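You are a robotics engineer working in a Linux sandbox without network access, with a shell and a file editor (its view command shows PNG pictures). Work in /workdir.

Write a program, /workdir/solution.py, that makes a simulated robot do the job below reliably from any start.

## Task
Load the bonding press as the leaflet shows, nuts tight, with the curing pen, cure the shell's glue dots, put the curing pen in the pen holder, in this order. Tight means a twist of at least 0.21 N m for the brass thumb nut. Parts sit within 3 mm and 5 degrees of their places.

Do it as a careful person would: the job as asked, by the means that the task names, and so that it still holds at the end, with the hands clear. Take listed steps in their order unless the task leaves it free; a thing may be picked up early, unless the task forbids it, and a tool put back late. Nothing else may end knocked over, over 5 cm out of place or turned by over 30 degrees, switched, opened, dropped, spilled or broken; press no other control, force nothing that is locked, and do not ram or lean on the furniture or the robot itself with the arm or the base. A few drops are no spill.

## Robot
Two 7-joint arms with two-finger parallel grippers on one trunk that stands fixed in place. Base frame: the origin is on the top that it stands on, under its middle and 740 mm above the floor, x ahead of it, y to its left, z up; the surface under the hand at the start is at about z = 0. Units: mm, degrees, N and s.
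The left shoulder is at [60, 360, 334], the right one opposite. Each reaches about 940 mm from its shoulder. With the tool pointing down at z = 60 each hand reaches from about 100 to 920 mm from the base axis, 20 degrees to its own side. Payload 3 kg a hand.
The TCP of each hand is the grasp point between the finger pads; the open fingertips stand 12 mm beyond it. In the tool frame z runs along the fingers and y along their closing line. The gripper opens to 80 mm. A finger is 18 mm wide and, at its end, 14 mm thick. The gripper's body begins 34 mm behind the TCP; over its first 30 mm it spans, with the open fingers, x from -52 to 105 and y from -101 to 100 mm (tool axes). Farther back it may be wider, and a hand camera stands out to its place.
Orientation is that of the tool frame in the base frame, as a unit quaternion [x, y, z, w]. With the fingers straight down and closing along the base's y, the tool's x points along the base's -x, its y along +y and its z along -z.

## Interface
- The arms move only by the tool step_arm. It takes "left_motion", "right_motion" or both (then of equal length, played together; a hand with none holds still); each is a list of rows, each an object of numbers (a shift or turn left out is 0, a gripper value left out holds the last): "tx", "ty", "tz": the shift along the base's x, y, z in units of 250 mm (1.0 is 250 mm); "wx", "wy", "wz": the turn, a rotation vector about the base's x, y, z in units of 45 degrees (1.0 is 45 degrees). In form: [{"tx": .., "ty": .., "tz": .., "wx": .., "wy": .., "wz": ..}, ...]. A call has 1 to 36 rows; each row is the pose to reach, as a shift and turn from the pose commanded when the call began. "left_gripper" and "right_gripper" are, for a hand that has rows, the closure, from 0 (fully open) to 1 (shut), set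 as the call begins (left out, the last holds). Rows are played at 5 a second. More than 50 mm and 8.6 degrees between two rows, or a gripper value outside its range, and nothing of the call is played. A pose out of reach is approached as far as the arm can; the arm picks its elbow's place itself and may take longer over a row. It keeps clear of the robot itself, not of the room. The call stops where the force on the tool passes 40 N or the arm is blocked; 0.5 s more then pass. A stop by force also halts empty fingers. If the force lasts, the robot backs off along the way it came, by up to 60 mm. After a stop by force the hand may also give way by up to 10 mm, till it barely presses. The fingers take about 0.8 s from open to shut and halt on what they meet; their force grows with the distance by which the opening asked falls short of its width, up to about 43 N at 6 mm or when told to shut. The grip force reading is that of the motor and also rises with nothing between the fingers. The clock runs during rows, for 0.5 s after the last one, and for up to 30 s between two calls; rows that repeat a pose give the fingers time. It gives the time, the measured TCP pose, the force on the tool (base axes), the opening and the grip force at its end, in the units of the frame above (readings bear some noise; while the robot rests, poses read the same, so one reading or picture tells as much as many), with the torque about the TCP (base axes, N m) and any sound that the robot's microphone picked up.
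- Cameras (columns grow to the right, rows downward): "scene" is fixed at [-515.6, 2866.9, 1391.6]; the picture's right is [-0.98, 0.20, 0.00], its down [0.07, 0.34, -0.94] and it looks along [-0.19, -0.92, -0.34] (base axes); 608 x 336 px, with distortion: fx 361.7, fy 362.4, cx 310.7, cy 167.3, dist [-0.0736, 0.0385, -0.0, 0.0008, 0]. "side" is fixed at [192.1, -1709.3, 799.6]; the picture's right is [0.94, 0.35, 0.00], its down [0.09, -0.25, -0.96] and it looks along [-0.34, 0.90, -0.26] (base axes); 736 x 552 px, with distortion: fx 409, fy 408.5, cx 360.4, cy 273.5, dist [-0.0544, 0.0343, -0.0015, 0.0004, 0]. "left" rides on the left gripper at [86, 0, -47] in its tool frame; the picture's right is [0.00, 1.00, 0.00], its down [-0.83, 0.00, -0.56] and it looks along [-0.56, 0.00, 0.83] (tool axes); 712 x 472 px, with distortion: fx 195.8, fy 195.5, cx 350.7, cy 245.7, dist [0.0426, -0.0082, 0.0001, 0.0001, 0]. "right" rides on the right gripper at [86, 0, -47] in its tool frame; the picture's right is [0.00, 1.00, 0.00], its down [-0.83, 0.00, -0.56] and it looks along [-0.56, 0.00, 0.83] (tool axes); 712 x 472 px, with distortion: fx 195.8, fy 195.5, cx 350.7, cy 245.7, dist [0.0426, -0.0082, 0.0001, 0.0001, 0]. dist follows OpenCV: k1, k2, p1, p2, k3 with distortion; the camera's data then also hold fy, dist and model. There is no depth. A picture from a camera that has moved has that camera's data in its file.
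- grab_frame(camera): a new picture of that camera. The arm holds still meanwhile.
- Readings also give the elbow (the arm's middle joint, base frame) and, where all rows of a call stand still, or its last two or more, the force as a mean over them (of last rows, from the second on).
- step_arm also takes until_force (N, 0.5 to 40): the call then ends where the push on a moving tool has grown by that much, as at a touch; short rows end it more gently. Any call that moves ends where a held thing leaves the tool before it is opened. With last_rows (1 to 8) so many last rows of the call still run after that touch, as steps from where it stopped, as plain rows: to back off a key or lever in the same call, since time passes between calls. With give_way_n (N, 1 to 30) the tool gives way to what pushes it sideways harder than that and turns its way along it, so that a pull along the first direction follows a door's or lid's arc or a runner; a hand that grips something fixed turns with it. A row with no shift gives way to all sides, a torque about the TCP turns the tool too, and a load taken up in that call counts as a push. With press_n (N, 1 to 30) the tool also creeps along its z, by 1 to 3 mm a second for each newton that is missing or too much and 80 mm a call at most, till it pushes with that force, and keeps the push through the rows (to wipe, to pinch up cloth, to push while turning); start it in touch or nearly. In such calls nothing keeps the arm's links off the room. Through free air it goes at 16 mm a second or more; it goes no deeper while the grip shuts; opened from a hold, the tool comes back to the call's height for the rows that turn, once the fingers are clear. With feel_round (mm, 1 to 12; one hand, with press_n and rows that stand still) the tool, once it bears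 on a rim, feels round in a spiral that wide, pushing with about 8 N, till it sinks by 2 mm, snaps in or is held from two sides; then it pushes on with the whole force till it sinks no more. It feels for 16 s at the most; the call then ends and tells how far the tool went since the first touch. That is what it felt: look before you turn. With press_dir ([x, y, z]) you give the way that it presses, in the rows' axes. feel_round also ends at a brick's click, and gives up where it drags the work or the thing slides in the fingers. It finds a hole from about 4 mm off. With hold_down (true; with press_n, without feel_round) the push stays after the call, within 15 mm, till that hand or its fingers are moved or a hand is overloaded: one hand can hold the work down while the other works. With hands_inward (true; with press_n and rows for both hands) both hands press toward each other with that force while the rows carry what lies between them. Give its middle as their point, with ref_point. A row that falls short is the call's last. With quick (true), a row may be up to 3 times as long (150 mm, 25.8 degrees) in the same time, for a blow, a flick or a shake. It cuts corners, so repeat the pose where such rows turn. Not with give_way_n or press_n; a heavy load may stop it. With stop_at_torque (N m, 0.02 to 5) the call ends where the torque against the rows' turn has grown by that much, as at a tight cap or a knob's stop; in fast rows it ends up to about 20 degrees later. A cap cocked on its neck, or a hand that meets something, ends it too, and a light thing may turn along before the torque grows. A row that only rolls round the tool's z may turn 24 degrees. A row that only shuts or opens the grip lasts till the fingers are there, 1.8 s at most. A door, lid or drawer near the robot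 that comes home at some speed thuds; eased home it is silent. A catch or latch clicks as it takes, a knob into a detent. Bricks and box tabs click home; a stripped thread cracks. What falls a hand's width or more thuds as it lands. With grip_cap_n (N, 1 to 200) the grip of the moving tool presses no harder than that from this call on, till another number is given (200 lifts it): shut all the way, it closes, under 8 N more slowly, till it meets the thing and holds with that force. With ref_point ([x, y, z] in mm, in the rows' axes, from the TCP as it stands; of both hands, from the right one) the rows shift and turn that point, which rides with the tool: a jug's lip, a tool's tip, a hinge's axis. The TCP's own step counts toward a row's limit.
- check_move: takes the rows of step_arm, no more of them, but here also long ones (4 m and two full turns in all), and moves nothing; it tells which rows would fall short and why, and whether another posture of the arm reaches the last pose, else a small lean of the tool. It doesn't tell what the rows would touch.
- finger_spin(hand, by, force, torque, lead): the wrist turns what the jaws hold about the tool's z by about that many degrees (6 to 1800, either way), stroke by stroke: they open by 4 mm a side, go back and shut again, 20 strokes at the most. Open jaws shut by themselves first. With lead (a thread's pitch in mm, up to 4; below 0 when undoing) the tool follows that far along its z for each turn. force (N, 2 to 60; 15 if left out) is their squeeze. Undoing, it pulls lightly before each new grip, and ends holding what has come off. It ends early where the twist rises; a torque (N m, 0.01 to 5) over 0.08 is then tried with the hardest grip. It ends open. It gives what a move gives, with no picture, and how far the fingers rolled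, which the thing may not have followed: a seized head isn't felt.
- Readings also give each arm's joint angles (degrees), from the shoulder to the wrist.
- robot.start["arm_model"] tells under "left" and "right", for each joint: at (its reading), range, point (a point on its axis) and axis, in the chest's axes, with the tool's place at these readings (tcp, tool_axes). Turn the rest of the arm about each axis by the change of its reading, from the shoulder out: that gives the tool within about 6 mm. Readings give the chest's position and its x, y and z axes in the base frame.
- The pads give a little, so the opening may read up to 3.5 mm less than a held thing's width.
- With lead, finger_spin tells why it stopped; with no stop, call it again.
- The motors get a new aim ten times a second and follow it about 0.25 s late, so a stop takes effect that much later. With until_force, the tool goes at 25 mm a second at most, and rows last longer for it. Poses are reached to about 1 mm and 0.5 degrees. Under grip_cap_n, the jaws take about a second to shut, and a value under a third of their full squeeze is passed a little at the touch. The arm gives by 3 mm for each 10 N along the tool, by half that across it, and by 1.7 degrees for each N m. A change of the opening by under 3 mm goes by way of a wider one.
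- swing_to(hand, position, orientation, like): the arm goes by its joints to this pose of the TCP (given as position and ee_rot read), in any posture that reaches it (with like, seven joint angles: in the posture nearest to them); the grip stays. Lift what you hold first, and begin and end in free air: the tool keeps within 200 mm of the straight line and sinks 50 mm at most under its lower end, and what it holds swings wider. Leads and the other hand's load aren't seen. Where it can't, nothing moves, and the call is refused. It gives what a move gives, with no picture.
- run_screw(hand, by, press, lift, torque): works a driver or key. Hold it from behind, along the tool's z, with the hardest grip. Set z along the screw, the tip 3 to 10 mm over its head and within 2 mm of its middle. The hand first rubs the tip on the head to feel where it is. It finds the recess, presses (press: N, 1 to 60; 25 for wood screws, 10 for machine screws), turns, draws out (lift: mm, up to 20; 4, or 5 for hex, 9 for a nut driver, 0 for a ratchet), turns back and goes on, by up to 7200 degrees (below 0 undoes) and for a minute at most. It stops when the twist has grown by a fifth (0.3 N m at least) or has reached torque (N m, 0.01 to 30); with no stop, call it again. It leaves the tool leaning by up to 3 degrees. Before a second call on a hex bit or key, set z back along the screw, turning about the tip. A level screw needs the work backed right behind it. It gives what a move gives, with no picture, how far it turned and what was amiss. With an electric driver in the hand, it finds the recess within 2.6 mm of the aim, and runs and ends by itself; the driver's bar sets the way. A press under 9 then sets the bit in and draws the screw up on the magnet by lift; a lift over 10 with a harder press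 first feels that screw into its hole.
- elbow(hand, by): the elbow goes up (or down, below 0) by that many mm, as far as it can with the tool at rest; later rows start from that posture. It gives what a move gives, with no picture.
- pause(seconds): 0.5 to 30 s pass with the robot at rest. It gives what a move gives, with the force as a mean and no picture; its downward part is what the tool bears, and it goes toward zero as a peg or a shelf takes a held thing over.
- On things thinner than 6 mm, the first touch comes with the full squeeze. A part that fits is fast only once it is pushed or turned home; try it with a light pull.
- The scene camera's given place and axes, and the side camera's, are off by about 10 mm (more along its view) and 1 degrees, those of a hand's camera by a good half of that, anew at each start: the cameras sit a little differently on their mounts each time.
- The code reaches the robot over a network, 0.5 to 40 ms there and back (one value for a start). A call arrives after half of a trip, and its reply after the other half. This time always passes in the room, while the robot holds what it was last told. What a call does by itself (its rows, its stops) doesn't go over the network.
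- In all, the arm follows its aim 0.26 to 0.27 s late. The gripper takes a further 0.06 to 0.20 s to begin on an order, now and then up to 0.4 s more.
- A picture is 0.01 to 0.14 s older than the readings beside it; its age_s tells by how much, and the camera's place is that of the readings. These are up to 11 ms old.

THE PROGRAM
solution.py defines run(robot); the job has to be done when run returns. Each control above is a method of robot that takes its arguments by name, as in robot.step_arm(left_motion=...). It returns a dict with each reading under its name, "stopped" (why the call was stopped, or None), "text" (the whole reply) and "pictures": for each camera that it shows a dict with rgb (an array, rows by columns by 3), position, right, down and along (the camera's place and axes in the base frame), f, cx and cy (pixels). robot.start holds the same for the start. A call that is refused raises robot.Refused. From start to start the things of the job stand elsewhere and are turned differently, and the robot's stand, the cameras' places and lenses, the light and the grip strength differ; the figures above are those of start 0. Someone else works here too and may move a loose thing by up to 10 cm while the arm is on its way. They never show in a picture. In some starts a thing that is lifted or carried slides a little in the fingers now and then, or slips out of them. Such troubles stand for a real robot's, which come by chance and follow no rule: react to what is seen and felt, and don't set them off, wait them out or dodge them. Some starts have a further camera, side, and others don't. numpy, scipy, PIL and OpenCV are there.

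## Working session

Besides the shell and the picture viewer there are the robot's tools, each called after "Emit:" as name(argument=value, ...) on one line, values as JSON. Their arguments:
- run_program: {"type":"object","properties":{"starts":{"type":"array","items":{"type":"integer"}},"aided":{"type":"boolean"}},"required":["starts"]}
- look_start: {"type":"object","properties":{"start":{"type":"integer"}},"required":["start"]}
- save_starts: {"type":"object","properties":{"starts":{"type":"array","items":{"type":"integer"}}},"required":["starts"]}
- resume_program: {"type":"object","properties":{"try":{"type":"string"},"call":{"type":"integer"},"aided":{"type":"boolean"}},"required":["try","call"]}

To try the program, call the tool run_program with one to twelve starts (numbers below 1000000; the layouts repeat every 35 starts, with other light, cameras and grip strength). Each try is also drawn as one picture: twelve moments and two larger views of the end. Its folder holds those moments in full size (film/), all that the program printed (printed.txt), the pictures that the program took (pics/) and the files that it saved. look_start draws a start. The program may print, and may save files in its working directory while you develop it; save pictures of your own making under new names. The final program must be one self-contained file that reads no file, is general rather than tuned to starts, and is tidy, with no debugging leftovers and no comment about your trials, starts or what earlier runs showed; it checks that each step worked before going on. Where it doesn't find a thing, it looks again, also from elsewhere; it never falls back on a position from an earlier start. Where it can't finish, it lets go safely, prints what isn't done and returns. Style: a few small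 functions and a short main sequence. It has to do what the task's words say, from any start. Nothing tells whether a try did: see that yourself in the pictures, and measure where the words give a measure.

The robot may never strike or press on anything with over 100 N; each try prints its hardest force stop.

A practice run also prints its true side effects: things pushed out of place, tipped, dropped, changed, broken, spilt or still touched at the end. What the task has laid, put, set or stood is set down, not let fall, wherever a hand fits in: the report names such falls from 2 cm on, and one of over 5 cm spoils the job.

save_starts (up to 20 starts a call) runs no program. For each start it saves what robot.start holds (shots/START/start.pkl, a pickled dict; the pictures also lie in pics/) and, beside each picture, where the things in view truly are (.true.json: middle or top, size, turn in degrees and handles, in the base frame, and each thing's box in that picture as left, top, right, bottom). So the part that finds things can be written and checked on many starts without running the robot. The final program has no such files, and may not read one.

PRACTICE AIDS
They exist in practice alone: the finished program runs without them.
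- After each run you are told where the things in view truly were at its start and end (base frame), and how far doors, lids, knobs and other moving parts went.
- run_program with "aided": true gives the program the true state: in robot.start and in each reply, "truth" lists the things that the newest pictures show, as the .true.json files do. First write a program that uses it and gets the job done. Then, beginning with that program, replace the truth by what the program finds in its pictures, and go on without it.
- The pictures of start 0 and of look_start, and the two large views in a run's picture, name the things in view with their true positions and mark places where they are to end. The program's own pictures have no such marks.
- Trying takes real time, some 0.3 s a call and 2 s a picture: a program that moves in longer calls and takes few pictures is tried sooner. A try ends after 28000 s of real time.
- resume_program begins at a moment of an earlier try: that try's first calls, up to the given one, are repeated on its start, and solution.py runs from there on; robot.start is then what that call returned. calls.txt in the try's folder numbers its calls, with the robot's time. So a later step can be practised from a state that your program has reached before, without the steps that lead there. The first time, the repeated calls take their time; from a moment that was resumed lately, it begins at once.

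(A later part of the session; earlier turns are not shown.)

```bash
cd /workdir && cat src/p6*.py; cat h_log.py; cat h_slip.py; cat dev.py
```

```text
# ---------------------------------------------------------------- the job

def place(worker, hand, seat):
    """Sets a held thing into its place and looks whether it sits there."""
    worker.set_down(hand, seat)
    if not sits_in(measure_at(seat, [hand.look()]), seat):
        worker.find_again(seat)
    if any(gap(seat.p, empty.p) < 1 for empty in worker.bench.seats(seat.kind)):
        raise Trouble(f'the {seat.kind.name} does not sit in its place')


def load(worker, kind):
    """Fills the places of a kind, after that of any pin that has come out."""
    while seats := worker.bench.seats(PIN) or worker.bench.seats(kind):
        grip = worker.pick_for(seats)
        place(worker, grip.hand, grip.goal)
        if grip.goal.kind in (SHELL, GLASS, PLATE):
            worker.check_pins()


def spin(worker, hand, nut, by, **limit):
    """Turns the nut that is between the fingers, lets go and sees how far down it is. Tells what stopped it, if anything."""
    hand.call(hand.robot.finger_spin, hand=hand.name, by=min(by, 1260), lead=PITCH, force=SPIN_GRIP, **limit)
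    stopped = hand.stopped or ''
    worker.let_go(hand, hand.width)
    hand.unwind()
    places = [at_height(nut.p, z) for z in (NUT_SEAT, 102, STUD_START)]
    p, _, score = best_fit(NUT.edges, places, [nut.rot], [hand.look()], RISE, 1.)
    if score < NUT.sure / 2:
        p, _, score = best_fit(NUT.edges, places, [nut.rot], worker.views_of(nut.p, 130, (0, 70), STANCES[::-1]), RISE, 1.)
    if score < NUT.sure / 2:
        worker.find_again(nut)
        raise Trouble('a thumb nut is not on its stud')
    nut.p = p
    return stopped


def grip_nut(worker, nut):
    """Takes hold of a nut on its stud."""
    grip = worker.choose(nut, [nut], HOLDS[NUT])
    if not grip:
        raise GiveUp('no hand can get at a thumb nut')
    worker.fly(grip.hand, grip.take.shifted(40 * UP), grip.hold.wide)
    if not worker.close_on(grip.hand, grip.take.at_height(max(grip.take.p[2], NUT_SEAT + 15.5)), grip.hold):
        raise Trouble('the fingers did not get hold of a thumb nut')
    return grip.hand


def withstands(worker, nut, twist):
    """Turns a nut on slowly with the hardest grip, and tells whether the twist rises that high."""
    hand = grip_nut(worker, nut)
    hand.step([{}] * 3)
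    borne = hand.reply[hand.name + '_torque'][2]
    hand.step(hand.rows([hand.pose._replace(yaw=hand.pose.yaw - 2.5 * k) for k in range(1, 29)]), stop_at_torque=max(twist - borne, .05))
    firm = 'torque' in (hand.stopped or '')
    worker.let_go(hand, HOLDS[NUT][0].narrow)
    return firm


def is_tight(worker, nut):
    return withstands(worker, nut, TWIST) or withstands(worker, nut, LEAST_TWIST)


def start_nuts(worker):
    while seats := worker.bench.seats(NUT):
        grip = worker.pick_for(seats)
        worker.carry(grip.hand, grip.goal)
        worker.bench.things.append(grip.goal)
        spin(worker, grip.hand, grip.goal, 1080)


def tighten_nuts(worker):
    """Runs both nuts down to just above the plate, so that it stays level, and then tightens them in turn."""
    start_nuts(worker)
    first, second = worker.bench.placed(NUT)
    for nut in second, first:
        for _ in range(3):
            if nut.p[2] < NUT_SEAT + .6 or spin(worker, grip_nut(worker, nut), nut, (nut.p[2] - NUT_SEAT) / PITCH * 360):
                break
    for _ in range(5):
        for nut in first, second:
            spin(worker, grip_nut(worker, nut), nut, 720, torque=TWIST)
        if is_tight(worker, first) and is_tight(worker, second):
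            break
    else:
        raise GiveUp('a thumb nut does not get tight')
    if max(first.p[2], second.p[2]) > NUT_SEAT + 4:
        raise GiveUp('a thumb nut is stuck above the plate')


def is_pale(worker, dot):
    """Tells whether a glue dot, seen through its ring in the plate, looks less red than at the first look."""
    p = worker.bench.press.point([*dot, SHELL_RIM])
    if not (before := worker.amber[dot]):
        if not (views := worker.views_of(p, 125, (0,), STRAIGHT_DOWN)):
            raise Trouble('a glue dot is not in sight')
        worker.amber[dot] = views[0]
        return False
    points = Chart(p, (2.5, 2.5), .25).points(0)
    colours = [view.sample(np.float32(view.rgb), points).mean((0, 1)) for view in (before, worker.look_from(before.hand, before.pose))]
    globals()['PALE'] = np.log(colours[1] / colours[0]) @ [-1, .5, .5], colours
    return np.log(colours[1] / colours[0]) @ [-1, .5, .5] > .02


def shine_on(worker, hand, spot):
    """Holds the pen's tip over a glue dot."""
    worker.bring_over(hand, spot)
    worker.check_hold(hand)
    pose = pose_for(hand.held, spot, hand.pose.yaw)
    hand.follow([pose], speed=8, until_force=4)
    hand.settle(pose)
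    hand.call(worker.robot.pause, seconds=4.5)
    hand.follow([pose.shifted(35 * UP)], speed=15)


def cure(worker):
    """Cures the dots that are still amber and puts the pen back, till all of them are pale."""
    for _ in range(4):
        load(worker, PEN)
        for dot in list(worker.amber):
            if is_pale(worker, dot):
                del worker.amber[dot]
        if not worker.amber:
            return
        spots = [Thing(PEN, worker.bench.press.point([*dot, NUT_SEAT + 10]), turn(0)) for dot in worker.amber]
        spots.sort(key=lambda spot: -abs(spot.p[1]) + spot.p[0])  # the one next to an arm's base decides the grip
        hand = worker.pick_for(spots[:1]).hand
        for spot in spots:
            shine_on(worker, hand, spot)
        place(worker, hand, worker.bench.seats(PEN)[0])
    raise GiveUp('a glue dot still looks amber')


STEPS = [('finding the press and the parts', Worker.get_bearings),
         *((f'loading the {kind.name}' + 's' * (kind is PIN), load, kind) for kind in (PIN, SHELL, DISPLAY, GLASS, PLATE)),
         ('tightening the nuts', tighten_nuts),
         ('curing the glue dots and putting the pen back', cure)]


def retry(worker, step, *arguments):
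    for _ in range(10):
        try:
            worker.recover()
            return step(worker, *arguments)
        except Trouble as trouble:
            print('Trying again:', trouble)
    raise GiveUp('it kept going wrong')


def run(robot):
    worker = Worker(robot)
    for number, (_, *step) in enumerate(STEPS):
        try:
            retry(worker, *step)
        except GiveUp as reason:
            print(f'Stopped, since {reason}. Not done:', ', '.join(name for name, *_ in STEPS[number:]))
            break
    worker.finish()
# ---- development log
import re, time, pickle, traceback
np.set_printoptions(precision=1, suppress=True, linewidth=200)
LOG = open('log.txt', 'w'); DEPTH = [0]; TRUTH = []; PICS = []; T0 = time.time(); CLOCK = [0]; AIDED = [0]
TN = {'locating pin': 'locating pin', 'shell': 'grey cover shell', 'display': 'green display', 'glass': 'cover glass',
      'pressure plate': 'black pressure plate', 'thumb nut': 'brass thumb nut', 'curing pen': 'curing pen', 'fallen pin': 'locating pin', 'fallen pen': 'curing pen'}
def say(*a): print(f'{CLOCK[0]:5.0f} ' + ' ' * DEPTH[0] + ' '.join(map(str, a)), file=LOG, flush=True)
def brief(x):
    if isinstance(x, Pose): return f'({x.p[0]:.1f},{x.p[1]:.1f},{x.p[2]:.1f} y{wrap(x.yaw):.0f} l{x.lean:.0f})'
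    if isinstance(x, Thing): return f'<{x.kind.name.split()[-1]} {x.p}' + (f' y{x.yaw:.1f}' if x.kind.period else '') + (f' t{x.tilt:.1f}' if x.tilt > .3 else '') + (f' s{x.score:.2f} m{x.mark:.2f}>' if x.score else '>')
    if isinstance(x, Grip): return f'[{x.hand.name[0]} w{x.hold.wide} {brief(x.take)}->{brief(x.put)}]'
    if isinstance(x, (Hand, Kind)): return x.name
    if isinstance(x, (Worker, Bench, Room, Chart, Hold)): return ''
    if isinstance(x, View): return f'#{x.number}'
    if isinstance(x, (float, np.floating)): return f'{x:.2f}'
    if isinstance(x, Rot): return ''
    if isinstance(x, np.ndarray): return str(x)
    if isinstance(x, (list, tuple)): return '[' + ' '.join(brief(y) for y in x[:1 if x and isinstance(x[0], Thing) and not x[0].score else 6]) + ']'
    return str(x)
def truth_of(kind, p):
    ts = [t for t in TRUTH if t['name'] == TN.get(kind.upright.name)]
    if not ts: return ''
    t = min(ts, key=lambda t: np.linalg.norm(np.array(t['centre']) - p))
    return f"TRUE{t['centre']} y{t['yaw']} t{t['tilt']} z{t['foot_top_z']}"
def traced(owner, name, after=None):
    f = getattr(owner, name) if owner else globals()[name]
    def g(*a, **k):
        say(name, *filter(None, map(brief, a))); DEPTH[0] += 1
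        try: r = f(*a, **k)
        except (Trouble, GiveUp) as e: say('!!', name, e); raise
        finally: DEPTH[0] -= 1
        note = after(r, *a) if after else ''
        if r is not None or note: say(' ->', brief(r) if r is not None else '', note)
        return r
    setattr(owner, name, g) if owner else globals().__setitem__(name, g)
_look = Hand.look
def look(h):
    r = h.robot.grab_frame(camera=h.name); v = View(r['pictures'][h.name], h); v.number = len(PICS); TRUTH[:] = r.get('truth', [])
    p = dict(v.picture); p['rgb'] = cv2.imencode('.png', p['rgb'])[1]
    PICS.append((h.name, p, tuple(h.pose), h.rot.as_quat(), h.width, list(TRUTH), (h.held.kind.name, h.held.p, h.held.rot.as_quat()) if h.held else None))
    return v
Hand.look = look
_read = Hand.read
def read(h, reply):
    _read(h, reply); CLOCK[0] = reply['clock']
    if 'fingers rolled' in reply: say('SPUN', brief(h.pose), 'rolled', reply['fingers rolled'], 'strokes', reply.get('strokes'), reply[h.name + '_joint angles'], reply[h.name + '_torque'], reply.get('sound', ''))
    for l in reply['text'].split('\n'):
        if re.match('sound|heard|microphone', l): say('SOUND', l[:100])
    far = [l[:200] for l in reply['text'].split('\n') if 'out of reach' in l]
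    if h.stopped or far: say('STOP', h.name[0], brief(h.pose), 'F', reply[h.name + '_wrist_force'], re.sub(r'stopped in row |\(\w+ hand\)|the force on the tool changed.*|; the comm.*', '', h.stopped or '')[:120], *far, reply[h.name + '_joint angles'] if far else '')
Hand.read = read
def mid(h): return h.p + h.rot.apply(h.held.point([0, 0, max(s[4] for s in h.held.kind.solids) / 2]))
traced(Worker, 'recheck', lambda r, w, t, v: brief(t) + truth_of(t.kind, t.p))
traced(Worker, 'take', lambda r, w, g: f'width {g.hand.width} force {g.hand.reply[g.hand.name + "_finger_force"]}')
traced(Worker, 'check_hold', lambda r, w, h: f'#{len(PICS)-1} w{h.width} held {h.held.p} centre {mid(h)} ' + truth_of(h.held.kind, h.p))
traced(Worker, 'lower', lambda r, w, h, *a: brief(h.pose) + f" F{h.reply[h.name + '_wrist_force']}")
traced(Worker, 'get_bearings', lambda r, w: '\n'.join(map(brief, w.bench.fixed[:1] + w.bench.fixed[5:] + w.bench.things)) + str([h.mount for h in w.hands]) + str(calibrate.info))
def found(r, w, kind, *a):
    ts = {(tuple(t['centre']), t['yaw'], t['tilt'], tuple(t['foot_top_z'])) for P in PICS[-3:] for t in P[5] if t['name'] == TN[kind.name]}
    return 'KNOWN ' + ' '.join(t.kind.name.replace(' ', '_') + brief(t) + 'P' * t.placed for t in w.bench.things[-1:] if t.kind.upright is kind) + ' TRUE ' + ' '.join(str(t) for t in ts if all(gap(t[0], k.p) > 4 for k in w.bench.things[:-1] if k.kind.upright is kind))
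traced(Worker, 'find_near', found)
for n in ('choose', 'bring_out', 'move_aside', 'slide', 'survey', 'put_back', 'check_pins'): traced(Worker, n)
traced(Bench, 'search')
traced(None, 'measure_at', lambda r, g, v: f'off {r.p - g.p} ' + truth_of(g.kind, g.p))
traced(None, 'spin', lambda r, w, h, g, *a: brief(g) + truth_of(g.kind, g.p) + f' j7 {h.joints[6]}')
PALE = 0, ''
traced(None, 'is_pale', lambda r, *a: f'{PALE[0]:.3f} {PALE[1]}')
for n in ('load', 'cure'): traced(None, n)
traced(None, 'withstands', lambda r, w, n, t: str([h.reply[h.name + '_torque'][2] for h in w.hands if not h.parked]))
STEPS = [(n, globals().get(f.__name__) or getattr(Worker, f.__name__), *a) for n, f, *a in STEPS]
_W = Worker.__init__
def W(w, robot): _W(w, robot); globals()['WORKER'] = w
Worker.__init__ = W
_run = run
def run(robot):
    AIDED[0] = 'truth' in robot.start
    import cProfile, pstats
    prof = cProfile.Profile()
    try: prof.runcall(_run, robot)
    except Exception: say(traceback.format_exc()); print(traceback.format_exc()[-600:])
    if AIDED[0] and 'probe' in globals():
        try: probe(WORKER)
        except Exception: say(traceback.format_exc())
    pstats.Stats(prof, stream=open('prof.txt', 'w')).sort_stats('cumtime').print_stats(45)
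    say('END', round(time.time() - T0))
    pickle.dump((PICS, {h.name: (h.mount, h.white) for h in WORKER.hands}), open('pics.pkl', 'wb'))
# ---- lets go of things at random
RNG = np.random.default_rng(); SLIPS = [0]; PLAN = {}; SHOTS = []
_take, _step, _fly = Worker.take, Hand.step, Worker.fly
def snap(w, label):
    b = w.bench; f = lambda t: (t.kind.name, t.p, t.rot.as_quat(), t.score, t.placed)
    SHOTS.append((label, len(PICS), CLOCK[0], None, None, [f(t) for t in b.fixed], [f(t) for t in b.things], cv2.imencode('.png', np.uint8(b.low))[1]))
    pickle.dump(SHOTS, open('shots.pkl', 'wb'))
def take(w, g):
    PLAN.clear(); _take(w, g)
    if SLIPS[0] < MOST and RNG.random() < CHANCE.get(g.thing.kind, .0): PLAN.update(how=RNG.choice(['way', 'end'], p=[.45, .55]), skip=RNG.integers(5) if g.thing.kind is PEN and g.goal.p[2] > 50 and RNG.random() < .3 else 4 if g.thing.kind is PEN and g.goal.p[2] > 50 else 0)
def fly(w, h, pose, opening=None):
    if h.held and PLAN:
        if PLAN['skip']: PLAN['skip'] -= 1
        else: PLAN['now'] = True
    return _fly(w, h, pose, opening)
def step(h, rows, opening=None, **o):
    if not (h.held and PLAN.get('now')): return _step(h, rows, opening, **o)
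    n = len(rows); k = int(RNG.integers(n)) if PLAN['how'] == 'way' else max(0, n - 1 - int(RNG.integers(4)))
    PLAN.clear(); SLIPS[0] += 1; name = h.held.kind.name
    if k: _step(h, rows[:k])
    base = rows[k - 1] if k else dict.fromkeys(rows[0], 0.)
    rest = [{a: r[a] - base[a] if a[0] == 't' else 0. for a in r} for r in rows[k:k + 3]]
    _step(h, rest, h.width + 9); _step(h, [{}] * 5, 0)
    h.stopped = 'the held thing left the tool'; say('FORCED', name, brief(h.pose)); snap(WORKER, name)
Worker.take, Hand.step, Worker.fly = take, step, fly
MOST = 6
CHANCE = {PIN: .3, SHELL: .45, DISPLAY: .45, GLASS: .45, PLATE: .45, NUT: .35, PEN: .5}
def short_nuts(worker):
    while seats := worker.bench.seats(NUT):
        grip = worker.pick_for(seats); worker.carry(grip.hand, grip.goal); worker.bench.things.append(grip.goal)
        spin(worker, grip.hand, grip.goal, 200)
STEPS = [(n, short_nuts if 'tighten' in n else f, *a) for n, f, *a in STEPS]
def is_pale(worker, dot): CURED[dot] += 1; return CURED[dot] > 1
CURED = Counter()
def retry(worker, step, *arguments):
    for _ in range(14):
        try:
            worker.recover(); return step(worker, *arguments)
        except Trouble as trouble:
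            if 'slipped' not in str(trouble): print('Again:', trouble)
    raise GiveUp('it kept going wrong')
import pickle,glob,time,sys,os
from lib import *
np.set_printoptions(precision=2,suppress=True,linewidth=160)
def mkhands(s=0):
    class Rb: pass
    rb=Rb(); rb.start=pickle.load(open(f'shots/{s%35}/start.pkl','rb'))
    return {n:Hand(rb,n) for n in ('left','right')}
def load(s,run='01[67]'):
    log,truth=pickle.load(open(glob.glob(f'runs/{run}_start{s}/log.pkl')[0],'rb')); H=mkhands(s); out=[]
    for tag,n,p,pose,w in log:
        p=dict(p); p['rgb']=cv2.imdecode(p['rgb'],1); H[n].pose=Pose(*pose); H[n].width=w; H[n].p=H[n].pose.p
        H[n].rot=Rot.from_matrix(np.array([p['right'],p['down'],p['along']]).T@np.array([[0,1,0],[-.8277,0,-.5611],[-.5611,0,.8277]]))
        v=View(p,H[n]); v.tool=H[n].pose; v.tag=tag; out.append(v)
    return H,out,truth
def save(n,im): cv2.imwrite('v/'+n+'.png',np.ascontiguousarray(np.clip(im,0,255).astype(np.uint8)[...,::-1] if im.ndim==3 else np.clip(im,0,255).astype(np.uint8)))
def ortho(v,c,z,hx,hy,res,im=None):
    a,b=np.meshgrid(np.arange(-hx,hx+1e-6,res),np.arange(-hy,hy+1e-6,res),indexing='ij')
    uv=v.pixels(np.stack([c[0]+a,c[1]+b,z+0*a],-1)).astype(np.float32)
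    return cv2.remap(v.rgb if im is None else im,uv[...,0],uv[...,1],cv2.INTER_CUBIC)
def tile(ims,n):
    ims=list(ims)
    while len(ims)%n: ims.append(ims[0]*0)
    return np.vstack([np.hstack(ims[i:i+n]) for i in range(0,len(ims),n)])
STARTS=[0,1,2,3,4,5,6,7,8,9,10,11,12,13,33]

def loadc(s):
    H,V,T=load(s); q,y,c=pickle.load(open('cal.pkl','rb'))[s]
    for n in H: H[n].mount,H[n].white=c[n]
    return H,V,T,(q,y)
def tof(T,v): 
    ts=[t for t in T if t['name']==v.tag]; return min(ts,key=lambda t:gap(t['centre'],v.tool.p))
STARTS.remove(12)

def runpics(run):
    d=glob.glob(f'runs/{run}*')[0] if not os.path.isdir(f'runs/{run}') else f'runs/{run}'
    P,cal=pickle.load(open(d+'/pics.pkl','rb')); s=int(d.split('start')[1]); H=mkhands(0); out=[]
    for n in H: H[n].mount,H[n].white=cal[n]
    for n,p,pose,q,w,T,held in P:
        p=dict(p); p['rgb']=cv2.imdecode(p['rgb'],1); h=H[n]; h.pose=Pose(*pose); h.p=h.pose.p; h.rot=Rot.from_quat(q); h.width=w
        v=View(p,h); v.tool=h.pose; v.T=T; v.held=held; v.trot=h.rot; v.number=len(out); out.append(v)
    return H,out
def zoom(v,p,half=40,k=4):
    u=v.pixels(np.array(p,float)).round().astype(int)
    im=cv2.copyMakeBorder(v.rgb,half,half,half,half,cv2.BORDER_CONSTANT); u=np.clip(u,0,[v.rgb.shape[1]-1,v.rgb.shape[0]-1])
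    return cv2.resize(im[u[1]:u[1]+2*half,u[0]:u[0]+2*half],None,fx=k,fy=k,interpolation=cv2.INTER_CUBIC)

KINDS={k.name:k for k in (PIN,SHELL,DISPLAY,GLASS,PLATE,NUT,PEN)}
TN = {'locating pin': 'locating pin', 'shell': 'grey cover shell', 'display': 'green display', 'glass': 'cover glass',
      'pressure plate': 'black pressure plate', 'thumb nut': 'brass thumb nut', 'curing pen': 'curing pen'}
def true_near(v,kind,p):
    ts=[t for t in v.T if t['name']==TN[kind.name]]
    return min(ts,key=lambda t:np.linalg.norm(np.array(t['centre'])-p)) if ts else None

ALLK={k.name:k for k in vars(sys.modules['lib']).values() if isinstance(k,Kind)}
def loadstate(run):
    S=pickle.load(open(f'states/{run}.pkl','rb'))
    class Rb: pass
    rb=Rb(); rb.start=S['start']; w=Worker(rb); mk=lambda f:Thing(ALLK[f[0]],f[1],Rot.from_quat(f[2]),f[3],placed=f[4])
    b=w.bench=Bench(mk(S['fixed'][0]),w.hands); b.fixed=[mk(f) for f in S['fixed']]; b.things=[mk(f) for f in S['things']]; b.low=np.float32(cv2.imdecode(S['low'],0)); b.pen_home=mk(S['pen'])
    for h in w.hands:
        h.pose=h.unpolar(60*h.side,560,380,45*h.side,0); h.p=h.pose.p; h.rot=h.pose.rot; h.parked=True
    return w
def plan_view(b,c=None,half=(330,560),k=1.5):
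    c=b.press.p if c is None else c
    ch=Chart((c[0],c[1],0),half,2/k); h=b.heights()[b.cells(ch.points(0))]
    im=cv2.applyColorMap(np.uint8(np.sqrt(np.minimum(h,200)/200)*255),cv2.COLORMAP_JET)[...,::-1].copy(); im[h==0]=230
    return im[::-1,::-1]
```

```bash
cd /workdir && for s in 81; do ./lg 046_start$s FORCED 190 | grep -v -- '-> \[\] ' | grep -n "" | grep -i "FORCED\|KNOWN\|!!\|STOP" | head -60; done
```

```text
1:  141  FORCED pin (261.3,-36.1,157.7 y-120 l-0)
2:  141  !! load the pin slipped out of the fingers
9:  166   STOP l (269.8,-35.0,101.6 y-105 l0) F [0.0, -0.1, -0.1] 9 :  
15:  179  ->  KNOWN locating_pin<pin [261.6 -36.2  54. ]>P TRUE ((262.0, -36.0, 70.0), 75.0, 0, (54.0, 85.0))
24:  212   STOP l (261.5,35.0,77.8 y-60 l9) F [0.7, 0.6, -0.4] 8 :  
31:  237  FORCED pin (325.1,85.0,130.3 y-120 l10)
32:  237  !! load the pin slipped out of the fingers
39:  269  ->  KNOWN locating_pin<pin [357.9 105.8   0. ] s0.64 m0.89> TRUE ((358.0, 106.0, 16.0), 110.0, 0, (0.0, 31.0))
46:  297   STOP l (188.3,35.4,81.9 y-120 l10) F [-0.6, -0.5, -0.4] 7 :  
54:  343   STOP r (261.1,-36.0,78.5 y60 l20) F [-1.0, -0.9, 0.6] 8 :  
61:  374  FORCED pin (189.2,-37.1,118.1 y120 l10)
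62:  374  !! load the pin slipped out of the fingers
65:  384  ->  KNOWN locating_pin<pin [188.6 -36.2  54. ]>P TRUE ((189.0, -36.0, 70.0), -144.0, 0, (54.0, 85.0))
74:  433   STOP l (189.0,-35.4,85.9 y180 l10) F [0.5, -0.3, 0.0] 5 :  
76:  439   STOP l (187.8,-36.3,77.7 y-180 l10) F [0.9, 0.4, 0.2] 5 : the force on the tool passed its limit at 40 N (the readings are from after the stop) 
84:  470  FORCED shell (259.4,-45.7,142.7 y-55 l10)
85:  470  !! load the shell slipped out of the fingers
90:  508  ->  KNOWN shell<shell [435.3 -53.5   0. ] y70.8 s0.68 m0.85> TRUE ((435.0, -53.0, 7.0), 71.0, 0, (0.0, 13.0))
100:  538     STOP l (399.5,-35.1,15.2 y-90 l20) F [-0.4, 0.3, 1.4] 6 :  
109:  561  FORCED shell (286.6,-7.8,119.9 y-90 l10)
110:  561  !! load the shell slipped out of the fingers
116:  590  ->  KNOWN shell<shell [367.6  -9.8   0. ] y86.7 s0.73 m0.72> TRUE ((368.0, -10.0, 7.0), 87.0, 0, (0.0, 13.0))
125:  620    STOP l (367.5,-10.2,15.2 y-146 l0) F [0.3, 0.4, 0.5] 10 :  
132:  652    ->  KNOWN shell<shell [406.3 -20.7   0. ] y86.6 s0.68 m0.67> TRUE ((406.0, -20.0, 7.0), 87.0, 0, (0.0, 13.0))
139:  680   STOP l (224.9,-2.2,79.4 y-90 l10) F [0.1, 0.5, 0.7] 12 :  
153:  740   ->  KNOWN display<display [225.1  -0.2  67. ] y90.0>P TRUE ((225.0, -1.0, 72.0), -90.0, 0, (67.0, 76.0))
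160:  746    STOP r (432.1,216.9,30.9 y19 l0) F [-0.3, 0.0, 0.6] 7 :  
165:  782    ->  KNOWN glass<glass [392.3 148.2   0.6] y106.8 s0.43 m0.00> TRUE ((393.0, 148.0, 2.0), -73.0, 0, (0.0, 4.0))
171:  809  FORCED glass (225.1,-0.9,125.4 y93 l-0)
172:  809  !! load the glass slipped out of the fingers
177:  848  ->  KNOWN glass<glass [357.2  -9.2   0.8] y81.8 t0.8 s0.42 m0.39> TRUE ((357.0, -9.0, 2.0), -98.0, 180, (0.0, 4.0))
186:  862    STOP r (363.7,-19.3,16.3 y172 l0) F [-0.1, 0.6, 0.4] 10 :  
191:  899    ->  KNOWN glass<glass [407.4 -56.8   0.6] y81.7 t0.7 s0.42 m0.40> TRUE ((408.0, -57.0, 2.0), -98.0, 180, (0.0, 4.0))
198:  930   STOP r (225.3,-1.5,90.1 y90 l-1) F [0.5, 0.4, -0.1] 6 :  
210: 1001    STOP r (178.5,-335.6,34.7 y14 l55) F [0.7, 0.9, -0.5] 9 :  
215: 1033    ->  KNOWN pressure_plate<plate [ 182.8 -366.8    0. ] y103.8 s0.44 m0.36> TRUE ((183.0, -366.0, 23.0), -76.0, 0, (0.0, 45.0))
224: 1088    STOP r (179.4,-330.5,34.3 y22 l55) F [0.5, -0.5, 0.0] 9 :  
228: 1132    STOP l (212.6,-324.7,101.0 y-171 l-0) F [-0.8, 0.0, 0.0]  left hand out of reach, approached as far as the arm can: row 9 (row 9: the arm would meet the robot's body; short by 3.0 m
230: 1132    ->  KNOWN pressure_plate<plate [ 188.9 -330.2    0. ] y98.6 s0.60 m0.00> TRUE ((189.0, -330.0, 23.0), -81.0, 0, (0.0, 45.0))
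239: 1211    STOP l (176.3,-259.0,32.7 y-134 l-20) F [-0.8, 0.6, 0.3] 9 :  
244: 1268    ->  KNOWN pressure_plate<plate [ 176.5 -393.7    0. ] y82.2 s0.93 m0.22> TRUE ((189.0, -304.0, 23.0), -98.0, 0, (0.0, 45.0))
255: 1352      ->  KNOWN pressure_plate<plate [ 176.6 -393.6    0. ] y82.2 s0.93 m0.24> TRUE ((189.0, -304.0, 23.0), -98.0, 0, (0.0, 45.0))
256: 1352     !! take the fingers did not get hold of the pressure plate
257: 1352    !! move_aside the fingers did not get hold of the pressure plate
258: 1352   !! bring_out the fingers did not get hold of the pressure plate
259: 1352  !! load the fingers did not get hold of the pressure plate
267: 1381     STOP r (176.5,-392.1,63.6 y-38 l60) F [-0.4, -0.8, -0.2]  right hand out of reach, approached as far as the arm can: row 4 (row 4: the arm would meet the robot's body; short by 5.0
268: 1394     STOP r (176.0,-393.0,38.6 y-38 l60) F [0.3, -0.3, -0.3]  right hand out of reach, approached as far as the arm can: row 1 (row 1: the arm would meet the robot's body; short by 4.0 
269: 1395     STOP r (176.0,-393.0,38.5 y-38 l60) F [-0.4, -0.2, 0.2]  right hand out of reach, approached as far as the arm can: row 1 (row 1: the arm would meet the robot's body; short by 21.0
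273: 1459      ->  KNOWN pressure_plate<plate [ 176.9 -393.5    0. ] y82.5 s0.94 m0.23> TRUE ((189.0, -304.0, 23.0), -98.0, 0, (0.0, 45.0))
274: 1459     !! take the fingers did not get hold of the pressure plate
275: 1459    !! move_aside the fingers did not get hold of the pressure plate
276: 1459   !! bring_out the fingers did not get hold of the pressure plate
277: 1459  !! load the fingers did not get hold of the pressure plate
286: 1513    STOP r (169.9,-472.9,15.5 y-30 l45) F [-0.4, -0.3, -0.7] 7 : the force on the tool passed its limit at 40 N (the readings are from after the stop) 
291: 1549    ->  KNOWN pressure_plate<plate [ 176.8 -393.5    0. ] y82.3 s0.93 m0.23> TRUE ((189.0, -304.0, 23.0), -98.0, 0, (0.0, 45.0))
304: 1642    ->  KNOWN pressure_plate<plate [ 176.6 -393.6    0. ] y82.3 s0.93 m0.23> TRUE ((189.0, -304.0, 23.0), -98.0, 0, (0.0, 45.0))
317: 1752    ->  KNOWN pressure_plate<plate [ 176.8 -393.7    0. ] y82.3 s0.88 m0.23> TRUE ((189.0, -304.0, 23.0), -98.0, 0, (0.0, 45.0))
330: 1859    ->  KNOWN pressure_plate<plate [ 188.9 -304.3    0. ] y82.3 s0.78 m0.56> TRUE ((189.0, -304.0, 23.0), -98.0, 0, (0.0, 45.0))
340: 1916     STOP l (479.1,479.1,47.3 y-80 l50) F [-0.3, 0.4, -3.7] 2 :  
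```

```bash
cd /workdir && ./lg 046_start81 FORCED 200 | grep -v -- '-> \[\] ' | sed -n '200,262p;330,420p'
```

```text
  933   -> <glass [225.3  -0.6  77. ] y90.0 s0.41 m0.00> off [ 0.2 -0.4  0. ] TRUE[225.0, -1.0, 79.0] y-90.0 t180 z[77.0, 81.0]
  933  check_pins
  935 load pressure plate
  935  choose <plate [ 182.4 -371.     0. ] y104.3 s0.59 m0.58> [<plate [225.1  -0.2  81. ] y90.0>] []
  935  bring_out <plate [ 182.4 -371.     0. ] y104.3 s0.59 m0.58>
  935   move_aside <plate [ 182.4 -371.     0. ] y104.3 s0.59 m0.58> pressure plate [ ]
  935    choose <plate [ 182.4 -371.     0. ] y104.3 s0.59 m0.58> [<plate [390.  109.8   0. ] y90.0>] [ ]
  961    -> False 
  961   slide <plate [ 182.4 -371.     0. ] y104.3 s0.59 m0.58> [10.4 38.6  0. ]
  996     ->  <plate [ 182.8 -371.1    0. ] y104.3 s0.59 m0.58>TRUE[182.0, -371.0, 23.0] y-76.0 t0 z[0.0, 45.0]
 1001    STOP r (178.5,-335.6,34.7 y14 l55) F [0.7, 0.9, -0.5] 9 :  
 1006    -> True 
 1006   find_near pressure plate [ 190.  -344.1    0. ]
 1014     -> [<plate [ 183.  -366.6    0. ] y103.7 s0.66 m0.63> <plate [ 204.4 -454.1    0. ] y103.7 s0.34 m0.30>] 
 1033     -> [<plate [ 182.8 -366.8    0. ] y103.8 s0.44 m0.36>] 
 1033    ->  KNOWN pressure_plate<plate [ 182.8 -366.8    0. ] y103.8 s0.44 m0.36> TRUE ((183.0, -366.0, 23.0), -76.0, 0, (0.0, 45.0))
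 1033   -> True 
 1033  choose <plate [ 182.8 -366.8    0. ] y103.8 s0.44 m0.36> [<plate [225.1  -0.2  81. ] y90.0>] []
 1033  bring_out <plate [ 182.8 -366.8    0. ] y103.8 s0.44 m0.36>
 1033   move_aside <plate [ 182.8 -366.8    0. ] y103.8 s0.44 m0.36> pressure plate [ ]
 1033    choose <plate [ 182.8 -366.8    0. ] y103.8 s0.44 m0.36> [<plate [340.  489.8   0. ] y0.0>] [ ]
 1033    -> False 
 1070   slide <plate [ 182.8 -366.8    0. ] y103.8 s0.44 m0.36> [18.1 67.6  0. ]
 1083     ->  <plate [ 183.7 -366.7    0. ] y104.1 s0.44 m0.36>TRUE[183.0, -366.0, 23.0] y-76.0 t0 z[0.0, 45.0]
 1088    STOP r (179.4,-330.5,34.3 y22 l55) F [0.5, -0.5, 0.0] 9 :  
 1094    -> True 
 1094   find_near pressure plate [ 196.4 -319.3    0. ]
 1104     -> [<plate [ 189.2 -330.3    0. ] y98.6 s0.65 m0.56> <plate [ 202.7 -419.3    0. ] y98.6 s0.34 m0.29>] 
 1132    STOP l (212.6,-324.7,101.0 y-171 l-0) F [-0.8, 0.0, 0.0]  left hand out of reach, approached as far as the arm can: row 9 (row 9: the arm would meet the robot's body; short by 3.0 mm and 3.0 
 1132     -> [<plate [ 188.9 -330.1    0. ] y98.6 s0.60 m0.45>] 
 1132    ->  KNOWN pressure_plate<plate [ 188.9 -330.2    0. ] y98.6 s0.60 m0.00> TRUE ((189.0, -330.0, 23.0), -81.0, 0, (0.0, 45.0))
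 1132   -> True 
 1132  choose <plate [ 188.9 -330.2    0. ] y98.6 s0.60 m0.00> [<plate [225.1  -0.2  81. ] y90.0>] []
 1132  bring_out <plate [ 188.9 -330.2    0. ] y98.6 s0.60 m0.00>
 1132   move_aside <plate [ 188.9 -330.2    0. ] y98.6 s0.60 m0.00> pressure plate [ ]
 1132    choose <plate [ 188.9 -330.2    0. ] y98.6 s0.60 m0.00> [<plate [340.  489.8   0. ] y0.0>] [ ]
 1132    -> False 
 1186   slide <plate [ 188.9 -330.2    0. ] y98.6 s0.60 m0.00> [20.  34.6  0. ]
 1206     ->  <plate [ 189.  -330.7    0. ] y98.6 s0.60 m0.00>TRUE[189.0, -330.0, 23.0] y-81.0 t0 z[0.0, 45.0]
 1211    STOP l (176.3,-259.0,32.7 y-134 l-20) F [-0.8, 0.6, 0.3] 9 :  
 1216    -> True 
 1216   find_near pressure plate [ 203.  -306.4    0. ]
 1242     -> [<plate [ 188.5 -304.2    0. ] y82.3 s0.65 m0.67> <plate [ 176.7 -393.6    0. ] y82.3 s0.34 m0.28>] 
 1268     -> [<plate [ 188.7 -304.4    0. ] y82.3 s0.81 m0.58> <plate [ 176.5 -393.7    0. ] y82.2 s0.93 m0.22>] 
 1268    ->  KNOWN pressure_plate<plate [ 176.5 -393.7    0. ] y82.2 s0.93 m0.22> TRUE ((189.0, -304.0, 23.0), -98.0, 0, (0.0, 45.0))
 1268   -> True 
 1268  choose <plate [ 176.5 -393.7    0. ] y82.2 s0.93 m0.22> [<plate [225.1  -0.2  81. ] y90.0>] []
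 1268  bring_out <plate [ 176.5 -393.7    0. ] y82.2 s0.93 m0.22>
 1268   move_aside <plate [ 176.5 -393.7    0. ] y82.2 s0.93 m0.22> pressure plate [ ]
 1268    choose <plate [ 176.5 -393.7    0. ] y82.2 s0.93 m0.22> [<plate [400.  -80.2   0. ] y60.0>] [ ]
 1296     -> [r w44 (176.5,-393.7,38.0 y-38 l60)->(260.0,-540.2,38.0 y0 l60)] 
 1300      ->  <plate [ 176.8 -393.2    0. ] y82.4 s0.93 m0.22>TRUE[189.0, -304.0, 23.0] y-98.0 t0 z[0.0, 45.0]
 1316     find_near pressure plate [ 176.8 -393.2    0. ]
 1324       -> [<plate [ 188.9 -304.2    0. ] y82.3 s0.67 m0.59> <plate [ 176.9 -393.6    0. ] y82.3 s0.32 m0.28>] 
 1352       -> [<plate [ 188.8 -304.2    0. ] y82.3 s0.80 m0.57> <plate [ 176.6 -393.6    0. ] y82.2 s0.93 m0.24>] 
 1352      ->  KNOWN pressure_plate<plate [ 176.6 -393.6    0. ] y82.2 s0.93 m0.24> TRUE ((189.0, -304.0, 23.0), -98.0, 0, (0.0, 45.0))
 1352     !! take the fingers did not get hold of the pressure plate
 1352    !! move_aside the fingers did not get hold of the pressure plate
 1352   !! bring_out the fingers did not get hold of the pressure plate
 1352  !! load the fingers did not get hold of the pressure plate
 1352 load pressure plate
 1352  choose <plate [ 176.6 -393.6    0. ] y82.2 s0.93 m0.24> [<plate [225.1  -0.2  81. ] y90.0>] []
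 1352  bring_out <plate [ 176.6 -393.6    0. ] y82.2 s0.93 m0.24>
 1859    ->  KNOWN pressure_plate<plate [ 188.9 -304.3    0. ] y82.3 s0.78 m0.56> TRUE ((189.0, -304.0, 23.0), -98.0, 0, (0.0, 45.0))
 1859   -> True 
 1859  choose <plate [ 188.9 -304.3    0. ] y82.3 s0.78 m0.56> [<plate [225.1  -0.2  81. ] y90.0>] []
 1859  bring_out <plate [ 188.9 -304.3    0. ] y82.3 s0.78 m0.56>
 1859   move_aside <plate [ 188.9 -304.3    0. ] y82.3 s0.78 m0.56> pressure plate [ ]
 1859    choose <plate [ 188.9 -304.3    0. ] y82.3 s0.78 m0.56> [<plate [480.  479.8   0. ] y0.0>] [ ]
 1859     -> [l w44 (188.9,-304.3,38.0 y2 l50)->(480.0,479.8,38.0 y-80 l50)] 
 1887      ->  <plate [ 188.7 -304.6    0. ] y82.3 s0.78 m0.56>TRUE[189.0, -304.0, 23.0] y-98.0 t0 z[0.0, 45.0]
 1900     ->  width 31.4 force 23.9
 1910      ->  #185 w31.4 held [-29.8  -0.   25.2] centre [481.6 479.3  74. ] TRUE[482.0, 475.0, 72.0] y-178.0 t16 z[38.0, 107.0]
 1916     STOP l (479.1,479.1,47.3 y-80 l50) F [-0.3, 0.4, -3.7] 2 :  
 1916      ->  #186 w31.4 held [-29.8  -0.   25.2] centre [479.1 479.   30.8] TRUE[480.0, 476.0, 29.0] y-178.0 t13 z[-2.0, 60.0]
 1916      ->  #187 w31.4 held [-29.8  -0.   25.2] centre [479.1 479.   30.8] TRUE[480.0, 476.0, 29.0] y-178.0 t13 z[-3.0, 60.0]
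 1916     -> False (479.1,479.1,47.3 y-80 l50) F[-0.3, 0.4, -3.7]
 1918      ->  #188 w31.4 held [-29.8  -0.   25.2] centre [479.  480.9  73.8] TRUE[480.0, 478.0, 72.0] y-178.0 t13 z[40.0, 103.0]
 1924     STOP l (479.6,480.4,46.0 y-80 l50) F [-0.2, -0.1, -4.3] 3 :  
 1924      ->  #189 w31.4 held [-29.8  -0.   25.2] centre [479.5 480.4  29.5] TRUE[480.0, 477.0, 28.0] y-178.0 t12 z[-2.0, 58.0]
 1924      ->  #190 w31.4 held [-29.8  -0.   25.2] centre [479.5 480.4  29.5] TRUE[480.0, 477.0, 28.0] y-178.0 t12 z[-2.0, 58.0]
 1924     -> False (479.6,480.4,46.0 y-80 l50) F[-0.2, -0.1, -4.3]
 1926      ->  #191 w31.4 held [-29.8  -0.   25.2] centre [479.8 480.6  74.2] TRUE[480.0, 478.0, 72.0] y-178.0 t12 z[41.0, 104.0]
 1932     STOP l (480.3,480.1,45.6 y-80 l50) F [0.4, 0.1, -3.0] 3 :  
 1932      ->  #192 w31.4 held [-29.8  -0.   25.2] centre [480.2 480.1  29.1] TRUE[481.0, 477.0, 27.0] y-178.0 t12 z[-2.0, 57.0]
 1932      ->  #193 w31.4 held [-29.8  -0.   25.2] centre [480.2 480.1  29.1] TRUE[481.0, 477.0, 27.0] y-178.0 t12 z[-2.0, 57.0]
 1932     -> False (480.3,480.1,45.6 y-80 l50) F[0.4, 0.1, -3.0]
 1934    !! move_aside the pressure plate would not go into its place
 1934   !! bring_out the pressure plate would not go into its place
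 1934  !! load the pressure plate would not go into its place
 1934 put_back left
 1944    ->  #194 w31.4 held [-29.8  -0.   25.2] centre [ 189.3 -303.1   72.6] TRUE[192.0, -303.0, 71.0] y-95.0 t11 z[41.0, 101.0]
 1950   STOP l (188.8,-305.1,45.6 y2 l50) F [0.7, 0.3, -3.1] 3 :  
 1950    ->  #195 w31.4 held [-29.8  -0.   25.2] centre [ 188.7 -305.1   29.1] TRUE[192.0, -305.0, 27.0] y-95.0 t11 z[-2.0, 57.0]
 1950    ->  #196 w31.4 held [-29.8  -0.   25.2] centre [ 188.7 -305.1   29.1] TRUE[192.0, -305.0, 27.0] y-95.0 t11 z[-2.0, 57.0]
 1950   -> False (188.8,-305.1,45.6 y2 l50) F[0.7, 0.3, -3.1]
 1952    ->  #197 w31.4 held [-29.8  -0.   25.2] centre [ 188.6 -306.2   72.6] TRUE[192.0, -306.0, 71.0] y-95.0 t14 z[38.0, 103.0]
 1958   STOP l (189.5,-304.0,47.0 y2 l50) F [0.0, -0.5, -4.2] 2 :  
 1958    ->  #198 w31.4 held [-29.8  -0.   25.2] centre [ 189.6 -304.    30.5] TRUE[193.0, -304.0, 29.0] y-95.0 t13 z[-3.0, 61.0]
 1958    ->  #199 w31.4 held [-29.8  -0.   25.2] centre [ 189.6 -304.    30.5] TRUE[193.0, -304.0, 29.0] y-95.0 t13 z[-3.0, 61.0]
 1958   -> False (189.5,-304.0,47.0 y2 l50) F[0.0, -0.5, -4.2]
 1959    ->  #200 w31.4 held [-29.8  -0.   25.2] centre [ 188.4 -304.2   72.3] TRUE[192.0, -304.0, 70.0] y-95.0 t13 z[38.0, 102.0]
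 1965   STOP l (188.3,-304.4,46.6 y2 l50) F [-0.4, -0.5, -4.1] 2 :  
 1965    ->  #201 w31.4 held [-29.8  -0.   25.2] centre [ 188.3 -304.4   30.1] TRUE[192.0, -304.0, 28.0] y-96.0 t12 z[-3.0, 60.0]
 1965    ->  #202 w31.4 held [-29.8  -0.   25.2] centre [ 188.3 -304.4   30.1] TRUE[192.0, -304.0, 28.0] y-96.0 t12 z[-3.0, 60.0]
 1965   -> False (188.3,-304.4,46.6 y2 l50) F[-0.4, -0.5, -4.1]
 1967  !! put_back the pressure plate would not go into its place
 1967 put_back left
 1968    ->  #203 w31.4 held [-29.8  -0.   25.2] centre [ 189.3 -304.5   72.1] TRUE[193.0, -304.0, 70.0] y-95.0 t13 z[38.0, 102.0]
 1975   STOP l (188.8,-304.1,46.0 y2 l50) F [-0.3, -0.8, -2.8] 3 :  
 1975    ->  #204 w31.4 held [-29.8  -0.   25.2] centre [ 188.9 -304.2   29.5] TRUE[192.0, -304.0, 28.0] y-96.0 t12 z[-3.0, 58.0]
 1975    ->  #205 w31.4 held [-29.8  -0.   25.2] centre [ 188.9 -304.2   29.5] TRUE[192.0, -304.0, 28.0] y-96.0 t12 z[-3.0, 58.0]
 1975   -> False (188.8,-304.1,46.0 y2 l50) F[-0.3, -0.8, -2.8]
 1976    ->  #206 w31.4 held [-29.8  -0.   25.2] centre [ 188.9 -303.7   72.6] TRUE[192.0, -303.0, 71.0] y-96.0 t12 z[40.0, 102.0]
 1982   STOP l (189.5,-304.7,46.1 y2 l50) F [-0.1, 0.6, -2.7] 3 :  
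 1982    ->  #207 w31.4 held [-29.8  -0.   25.2] centre [ 189.5 -304.7   29.6] TRUE[193.0, -304.0, 28.0] y-96.0 t11 z[-3.0, 59.0]
 1982    ->  #208 w31.4 held [-29.8  -0.   25.2] centre [ 189.5 -304.7   29.6] TRUE[193.0, -304.0, 28.0] y-96.0 t11 z[-3.0, 59.0]
 1982   -> False (189.5,-304.7,46.1 y2 l50) F[-0.1, 0.6, -2.7]
 1984    ->  #209 w31.4 held [-29.8  -0.   25.2] centre [ 189.6 -303.2   71.4] TRUE[193.0, -303.0, 70.0] y-96.0 t11 z[39.0, 101.0]
 1990   STOP l (188.8,-303.8,45.5 y2 l50) F [0.6, 0.7, -2.9] 3 :  
 1990    ->  #210 w31.4 held [-29.8  -0.   25.2] centre [ 188.8 -303.8   29. ] TRUE[192.0, -304.0, 27.0] y-96.0 t10 z[-3.0, 57.0]
 1990    ->  #211 w31.4 held [-29.8  -0.   25.2] centre [ 188.8 -303.8   29. ] TRUE[192.0, -304.0, 27.0] y-96.0 t10 z[-3.0, 57.0]
 1990   -> False (188.8,-303.8,45.5 y2 l50) F[0.6, 0.7, -2.9]
 1992  !! put_back the pressure plate would not go into its place
 1992 put_back left
 1993    ->  #212 w31.4 held [-29.8  -0.   25.2] centre [ 188.8 -303.3   73.3] TRUE[192.0, -303.0, 71.0] y-96.0 t10 z[42.0, 101.0]
 2000   STOP l (188.2,-304.9,45.1 y3 l50) F [-0.3, -0.6, -3.0] 2 :  
 2000    ->  #213 w31.4 held [-29.8  -0.   25.2] centre [ 188.2 -304.8   28.6] TRUE[191.0, -305.0, 27.0] y-95.0 t9 z[-2.0, 56.0]
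 2000    ->  #214 w31.4 held [-29.8  -0.   25.2] centre [ 188.2 -304.8   28.6] TRUE[191.0, -305.0, 27.0] y-95.0 t9 z[-2.0, 56.0]
 2000   -> False (188.2,-304.9,45.1 y3 l50) F[-0.3, -0.6, -3.0]
 2001    ->  #215 w31.4 held [-29.8  -0.   25.2] centre [ 188.4 -304.7   73.9] TRUE[192.0, -304.0, 72.0] y-96.0 t11 z[42.0, 102.0]
 2007   STOP l (188.9,-304.5,45.6 y2 l50) F [0.3, -0.3, -3.0] 2 :  
 2007    ->  #216 w31.4 held [-29.8  -0.   25.2] centre [ 188.9 -304.6   29.1] TRUE[192.0, -304.0, 27.0] y-96.0 t11 z[-2.0, 57.0]
 2007    ->  #217 w31.4 held [-29.8  -0.   25.2] centre [ 188.9 -304.6   29.1] TRUE[192.0, -304.0, 27.0] y-96.0 t11 z[-2.0, 57.0]
 2007   -> False (188.9,-304.5,45.6 y2 l50) F[0.3, -0.3, -3.0]
 2009    ->  #218 w31.4 held [-29.8  -0.   25.2] centre [ 189.3 -304.6   74.2] TRUE[193.0, -304.0, 72.0] y-96.0 t11 z[41.0, 103.0]
 2015   STOP l (188.3,-303.3,45.4 y3 l50) F [0.9, -0.3, -4.0] 3 :  
 2015    ->  #219 w31.4 held [-29.8  -0.   25.2] centre [ 188.4 -303.3   28.9] TRUE[192.0, -303.0, 27.0] y-95.0 t10 z[-2.0, 57.0]
 2015    ->  #220 w31.4 held [-29.8  -0.   25.2] centre [ 188.4 -303.3   28.9] TRUE[192.0, -303.0, 27.0] y-95.0 t10 z[-2.0, 57.0]
 2015   -> False (188.3,-303.3,45.4 y3 l50) F[0.9, -0.3, -4.0]
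 2017  !! put_back the pressure plate would not go into its place
 2017 put_back left
 2018    ->  #221 w31.4 held [-29.8  -0.   25.2] centre [ 188.4 -305.2   72.9] TRUE[192.0, -305.0, 71.0] y-96.0 t11 z[41.0, 101.0]
 2024   STOP l (188.1,-304.6,45.7 y2 l50) F [0.6, 0.8, -3.6] 3 :  
 2024    ->  #222 w31.4 held [-29.8  -0.   25.2] centre [ 188.2 -304.6   29.2] TRUE[192.0, -304.0, 27.0] y-96.0 t10 z[-3.0, 58.0]
 2024    ->  #223 w31.4 held [-29.8  -0.   25.2] centre [ 188.2 -304.6   29.2] TRUE[192.0, -304.0, 27.0] y-96.0 t10 z[-3.0, 58.0]
 2024   -> False (188.1,-304.6,45.7 y2 l50) F[0.6, 0.8, -3.6]
 2026    ->  #224 w31.4 held [-29.8  -0.   25.2] centre [ 189.6 -304.2   73.5] TRUE[193.0, -304.0, 72.0] y-96.0 t11 z[42.0, 101.0]
 2032   STOP l (188.3,-304.5,45.2 y2 l50) F [0.5, 0.3, -3.0] 3 :  
 2032    ->  #225 w31.4 held [-29.8  -0.   25.2] centre [ 188.2 -304.5   28.7] TRUE[192.0, -304.0, 27.0] y-96.0 t10 z[-2.0, 57.0]
 2032    ->  #226 w31.4 held [-29.8  -0.   25.2] centre [ 188.2 -304.5   28.7] TRUE[192.0, -304.0, 27.0] y-96.0 t10 z[-2.0, 57.0]
 2032   -> False (188.3,-304.5,45.2 y2 l50) F[0.5, 0.3, -3.0]
 2034    ->  #227 w31.4 held [-29.8  -0.   25.2] centre [ 188.  -304.4   72.1] TRUE[193.0, -304.0, 70.0] y-95.0 t15 z[37.0, 104.0]
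 2040   STOP l (187.6,-304.0,46.7 y3 l50) F [0.0, 0.4, -3.8] 2 :  
```

```bash
cd /workdir && for s in 86 89; do echo == $s; ./lg 046_start$s FORCED 200 | grep -v -- '-> \[\] ' | grep -i "FORCED\|KNOWN\|!! load" | head -28; done
```

```text
== 86
  332  FORCED shell (150.8,-95.0,116.4 y7 l10)
  332  !! load the shell slipped out of the fingers
  359  ->  KNOWN shell<shell [141.1 -88.9   0. ] y6.9 s0.74 m0.89> TRUE ((141.0, -89.0, 7.0), 7.0, 0, (0.0, 13.0))
  547   ->  KNOWN display<display [ 275.1 -150.3   67. ] y90.0>P TRUE ((274.0, -149.0, 72.0), -90.0, 0, (67.0, 76.0))
  606    ->  KNOWN glass<glass [544.6 116.    0.2] y79.0 t0.7 s0.40 m0.45> TRUE ((545.0, 116.0, 2.0), -101.0, 0, (0.0, 4.0))
  662  FORCED pressure plate (274.5,-149.3,169.6 y-109 l-0)
  662  !! load the pressure plate slipped out of the fingers
  696  ->  KNOWN pressure_plate<plate [ 288.  -178.1   81. ] y98.8 s0.49 m0.29> TRUE ((288.0, -177.0, 106.0), 99.0, 4, (78.0, 135.0))
  753  !! load the pressure plate would not go into its place
== 89
  311  FORCED pin (233.4,43.8,129.9 y141 l10)
  311  !! load the pin slipped out of the fingers
  344  ->  KNOWN fallen_pin<pin [216.2  41.4   0. ] y99.5 s0.54 m1.38> TRUE ((216.0, 42.0, 7.0), -172.0, 90, (-2.0, 16.0))
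  464  FORCED pin (445.4,213.2,129.3 y-49 l0)
  464  !! load the pin slipped out of the fingers
  494  ->  KNOWN fallen_pin<pin [506.9 300.9   0. ] y63.4 s0.50 m1.20> TRUE ((507.0, 301.0, 7.0), -27.0, 90, (-2.0, 16.0))
  547   ->  KNOWN locating_pin<pin [ 261.5 -136.1   54. ]>P TRUE ((261.0, -136.0, 70.0), 43.0, 0, (54.0, 85.0))
  662    ->  KNOWN shell<shell [ 348.4 -231.7    0. ] y101.9 s0.76 m0.92> TRUE ((349.0, -231.0, 7.0), 102.0, 0, (0.0, 13.0))
  701  FORCED shell (226.2,-99.1,128.3 y-85 l10)
  701  !! load the shell slipped out of the fingers
  728  ->  KNOWN shell<shell [ 332.3 -115.6    0. ] y94.4 s0.74 m0.79> TRUE ((333.0, -115.0, 7.0), 94.0, 0, (0.0, 13.0))
  806    ->  KNOWN shell<shell [ 333.3 -244.7    0. ] y94.4 s0.77 m0.83> TRUE ((334.0, -245.0, 7.0), 94.0, 0, (0.0, 13.0))
  905    FORCED display (520.8,262.2,49.9 y120 l-20)
  905  !! load the display slipped out of the fingers
  956  ->  KNOWN display<display [521.4 261.2   0. ] y119.5 s0.53 m0.86> TRUE ((521.0, 261.0, 5.0), -61.0, 0, (0.0, 9.0))
  978  FORCED display (225.0,-101.7,118.6 y-90 l-0)
  978  !! load the display slipped out of the fingers
  988  ->  KNOWN display<display [ 224.9 -100.1   67. ] y90.0>P TRUE ((225.0, -100.0, 72.0), -89.0, 0, (67.0, 76.0))
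 1032    ->  KNOWN glass<glass [370.9 181.7  10.4] y72.8 t12.4 s0.51 m0.68> TRUE ((370.0, 182.0, 12.0), -107.0, 14, (0.0, 24.0))
 1084    ->  KNOWN glass<glass [316.6 166.3   0.8] y84.0 t0.6 s0.42 m0.52> TRUE ((317.0, 167.0, 2.0), -96.0, 0, (0.0, 4.0))
 1203      ->  KNOWN pressure_plate<plate [ 251.8 -413.3    0. ] y87.5 s0.61 m0.45> TRUE ((252.0, -413.0, 23.0), -92.0, 0, (0.0, 45.0))
 1203  !! load the fingers did not get hold of the pressure plate
 1281  !! load the pressure plate would not go into its place
```

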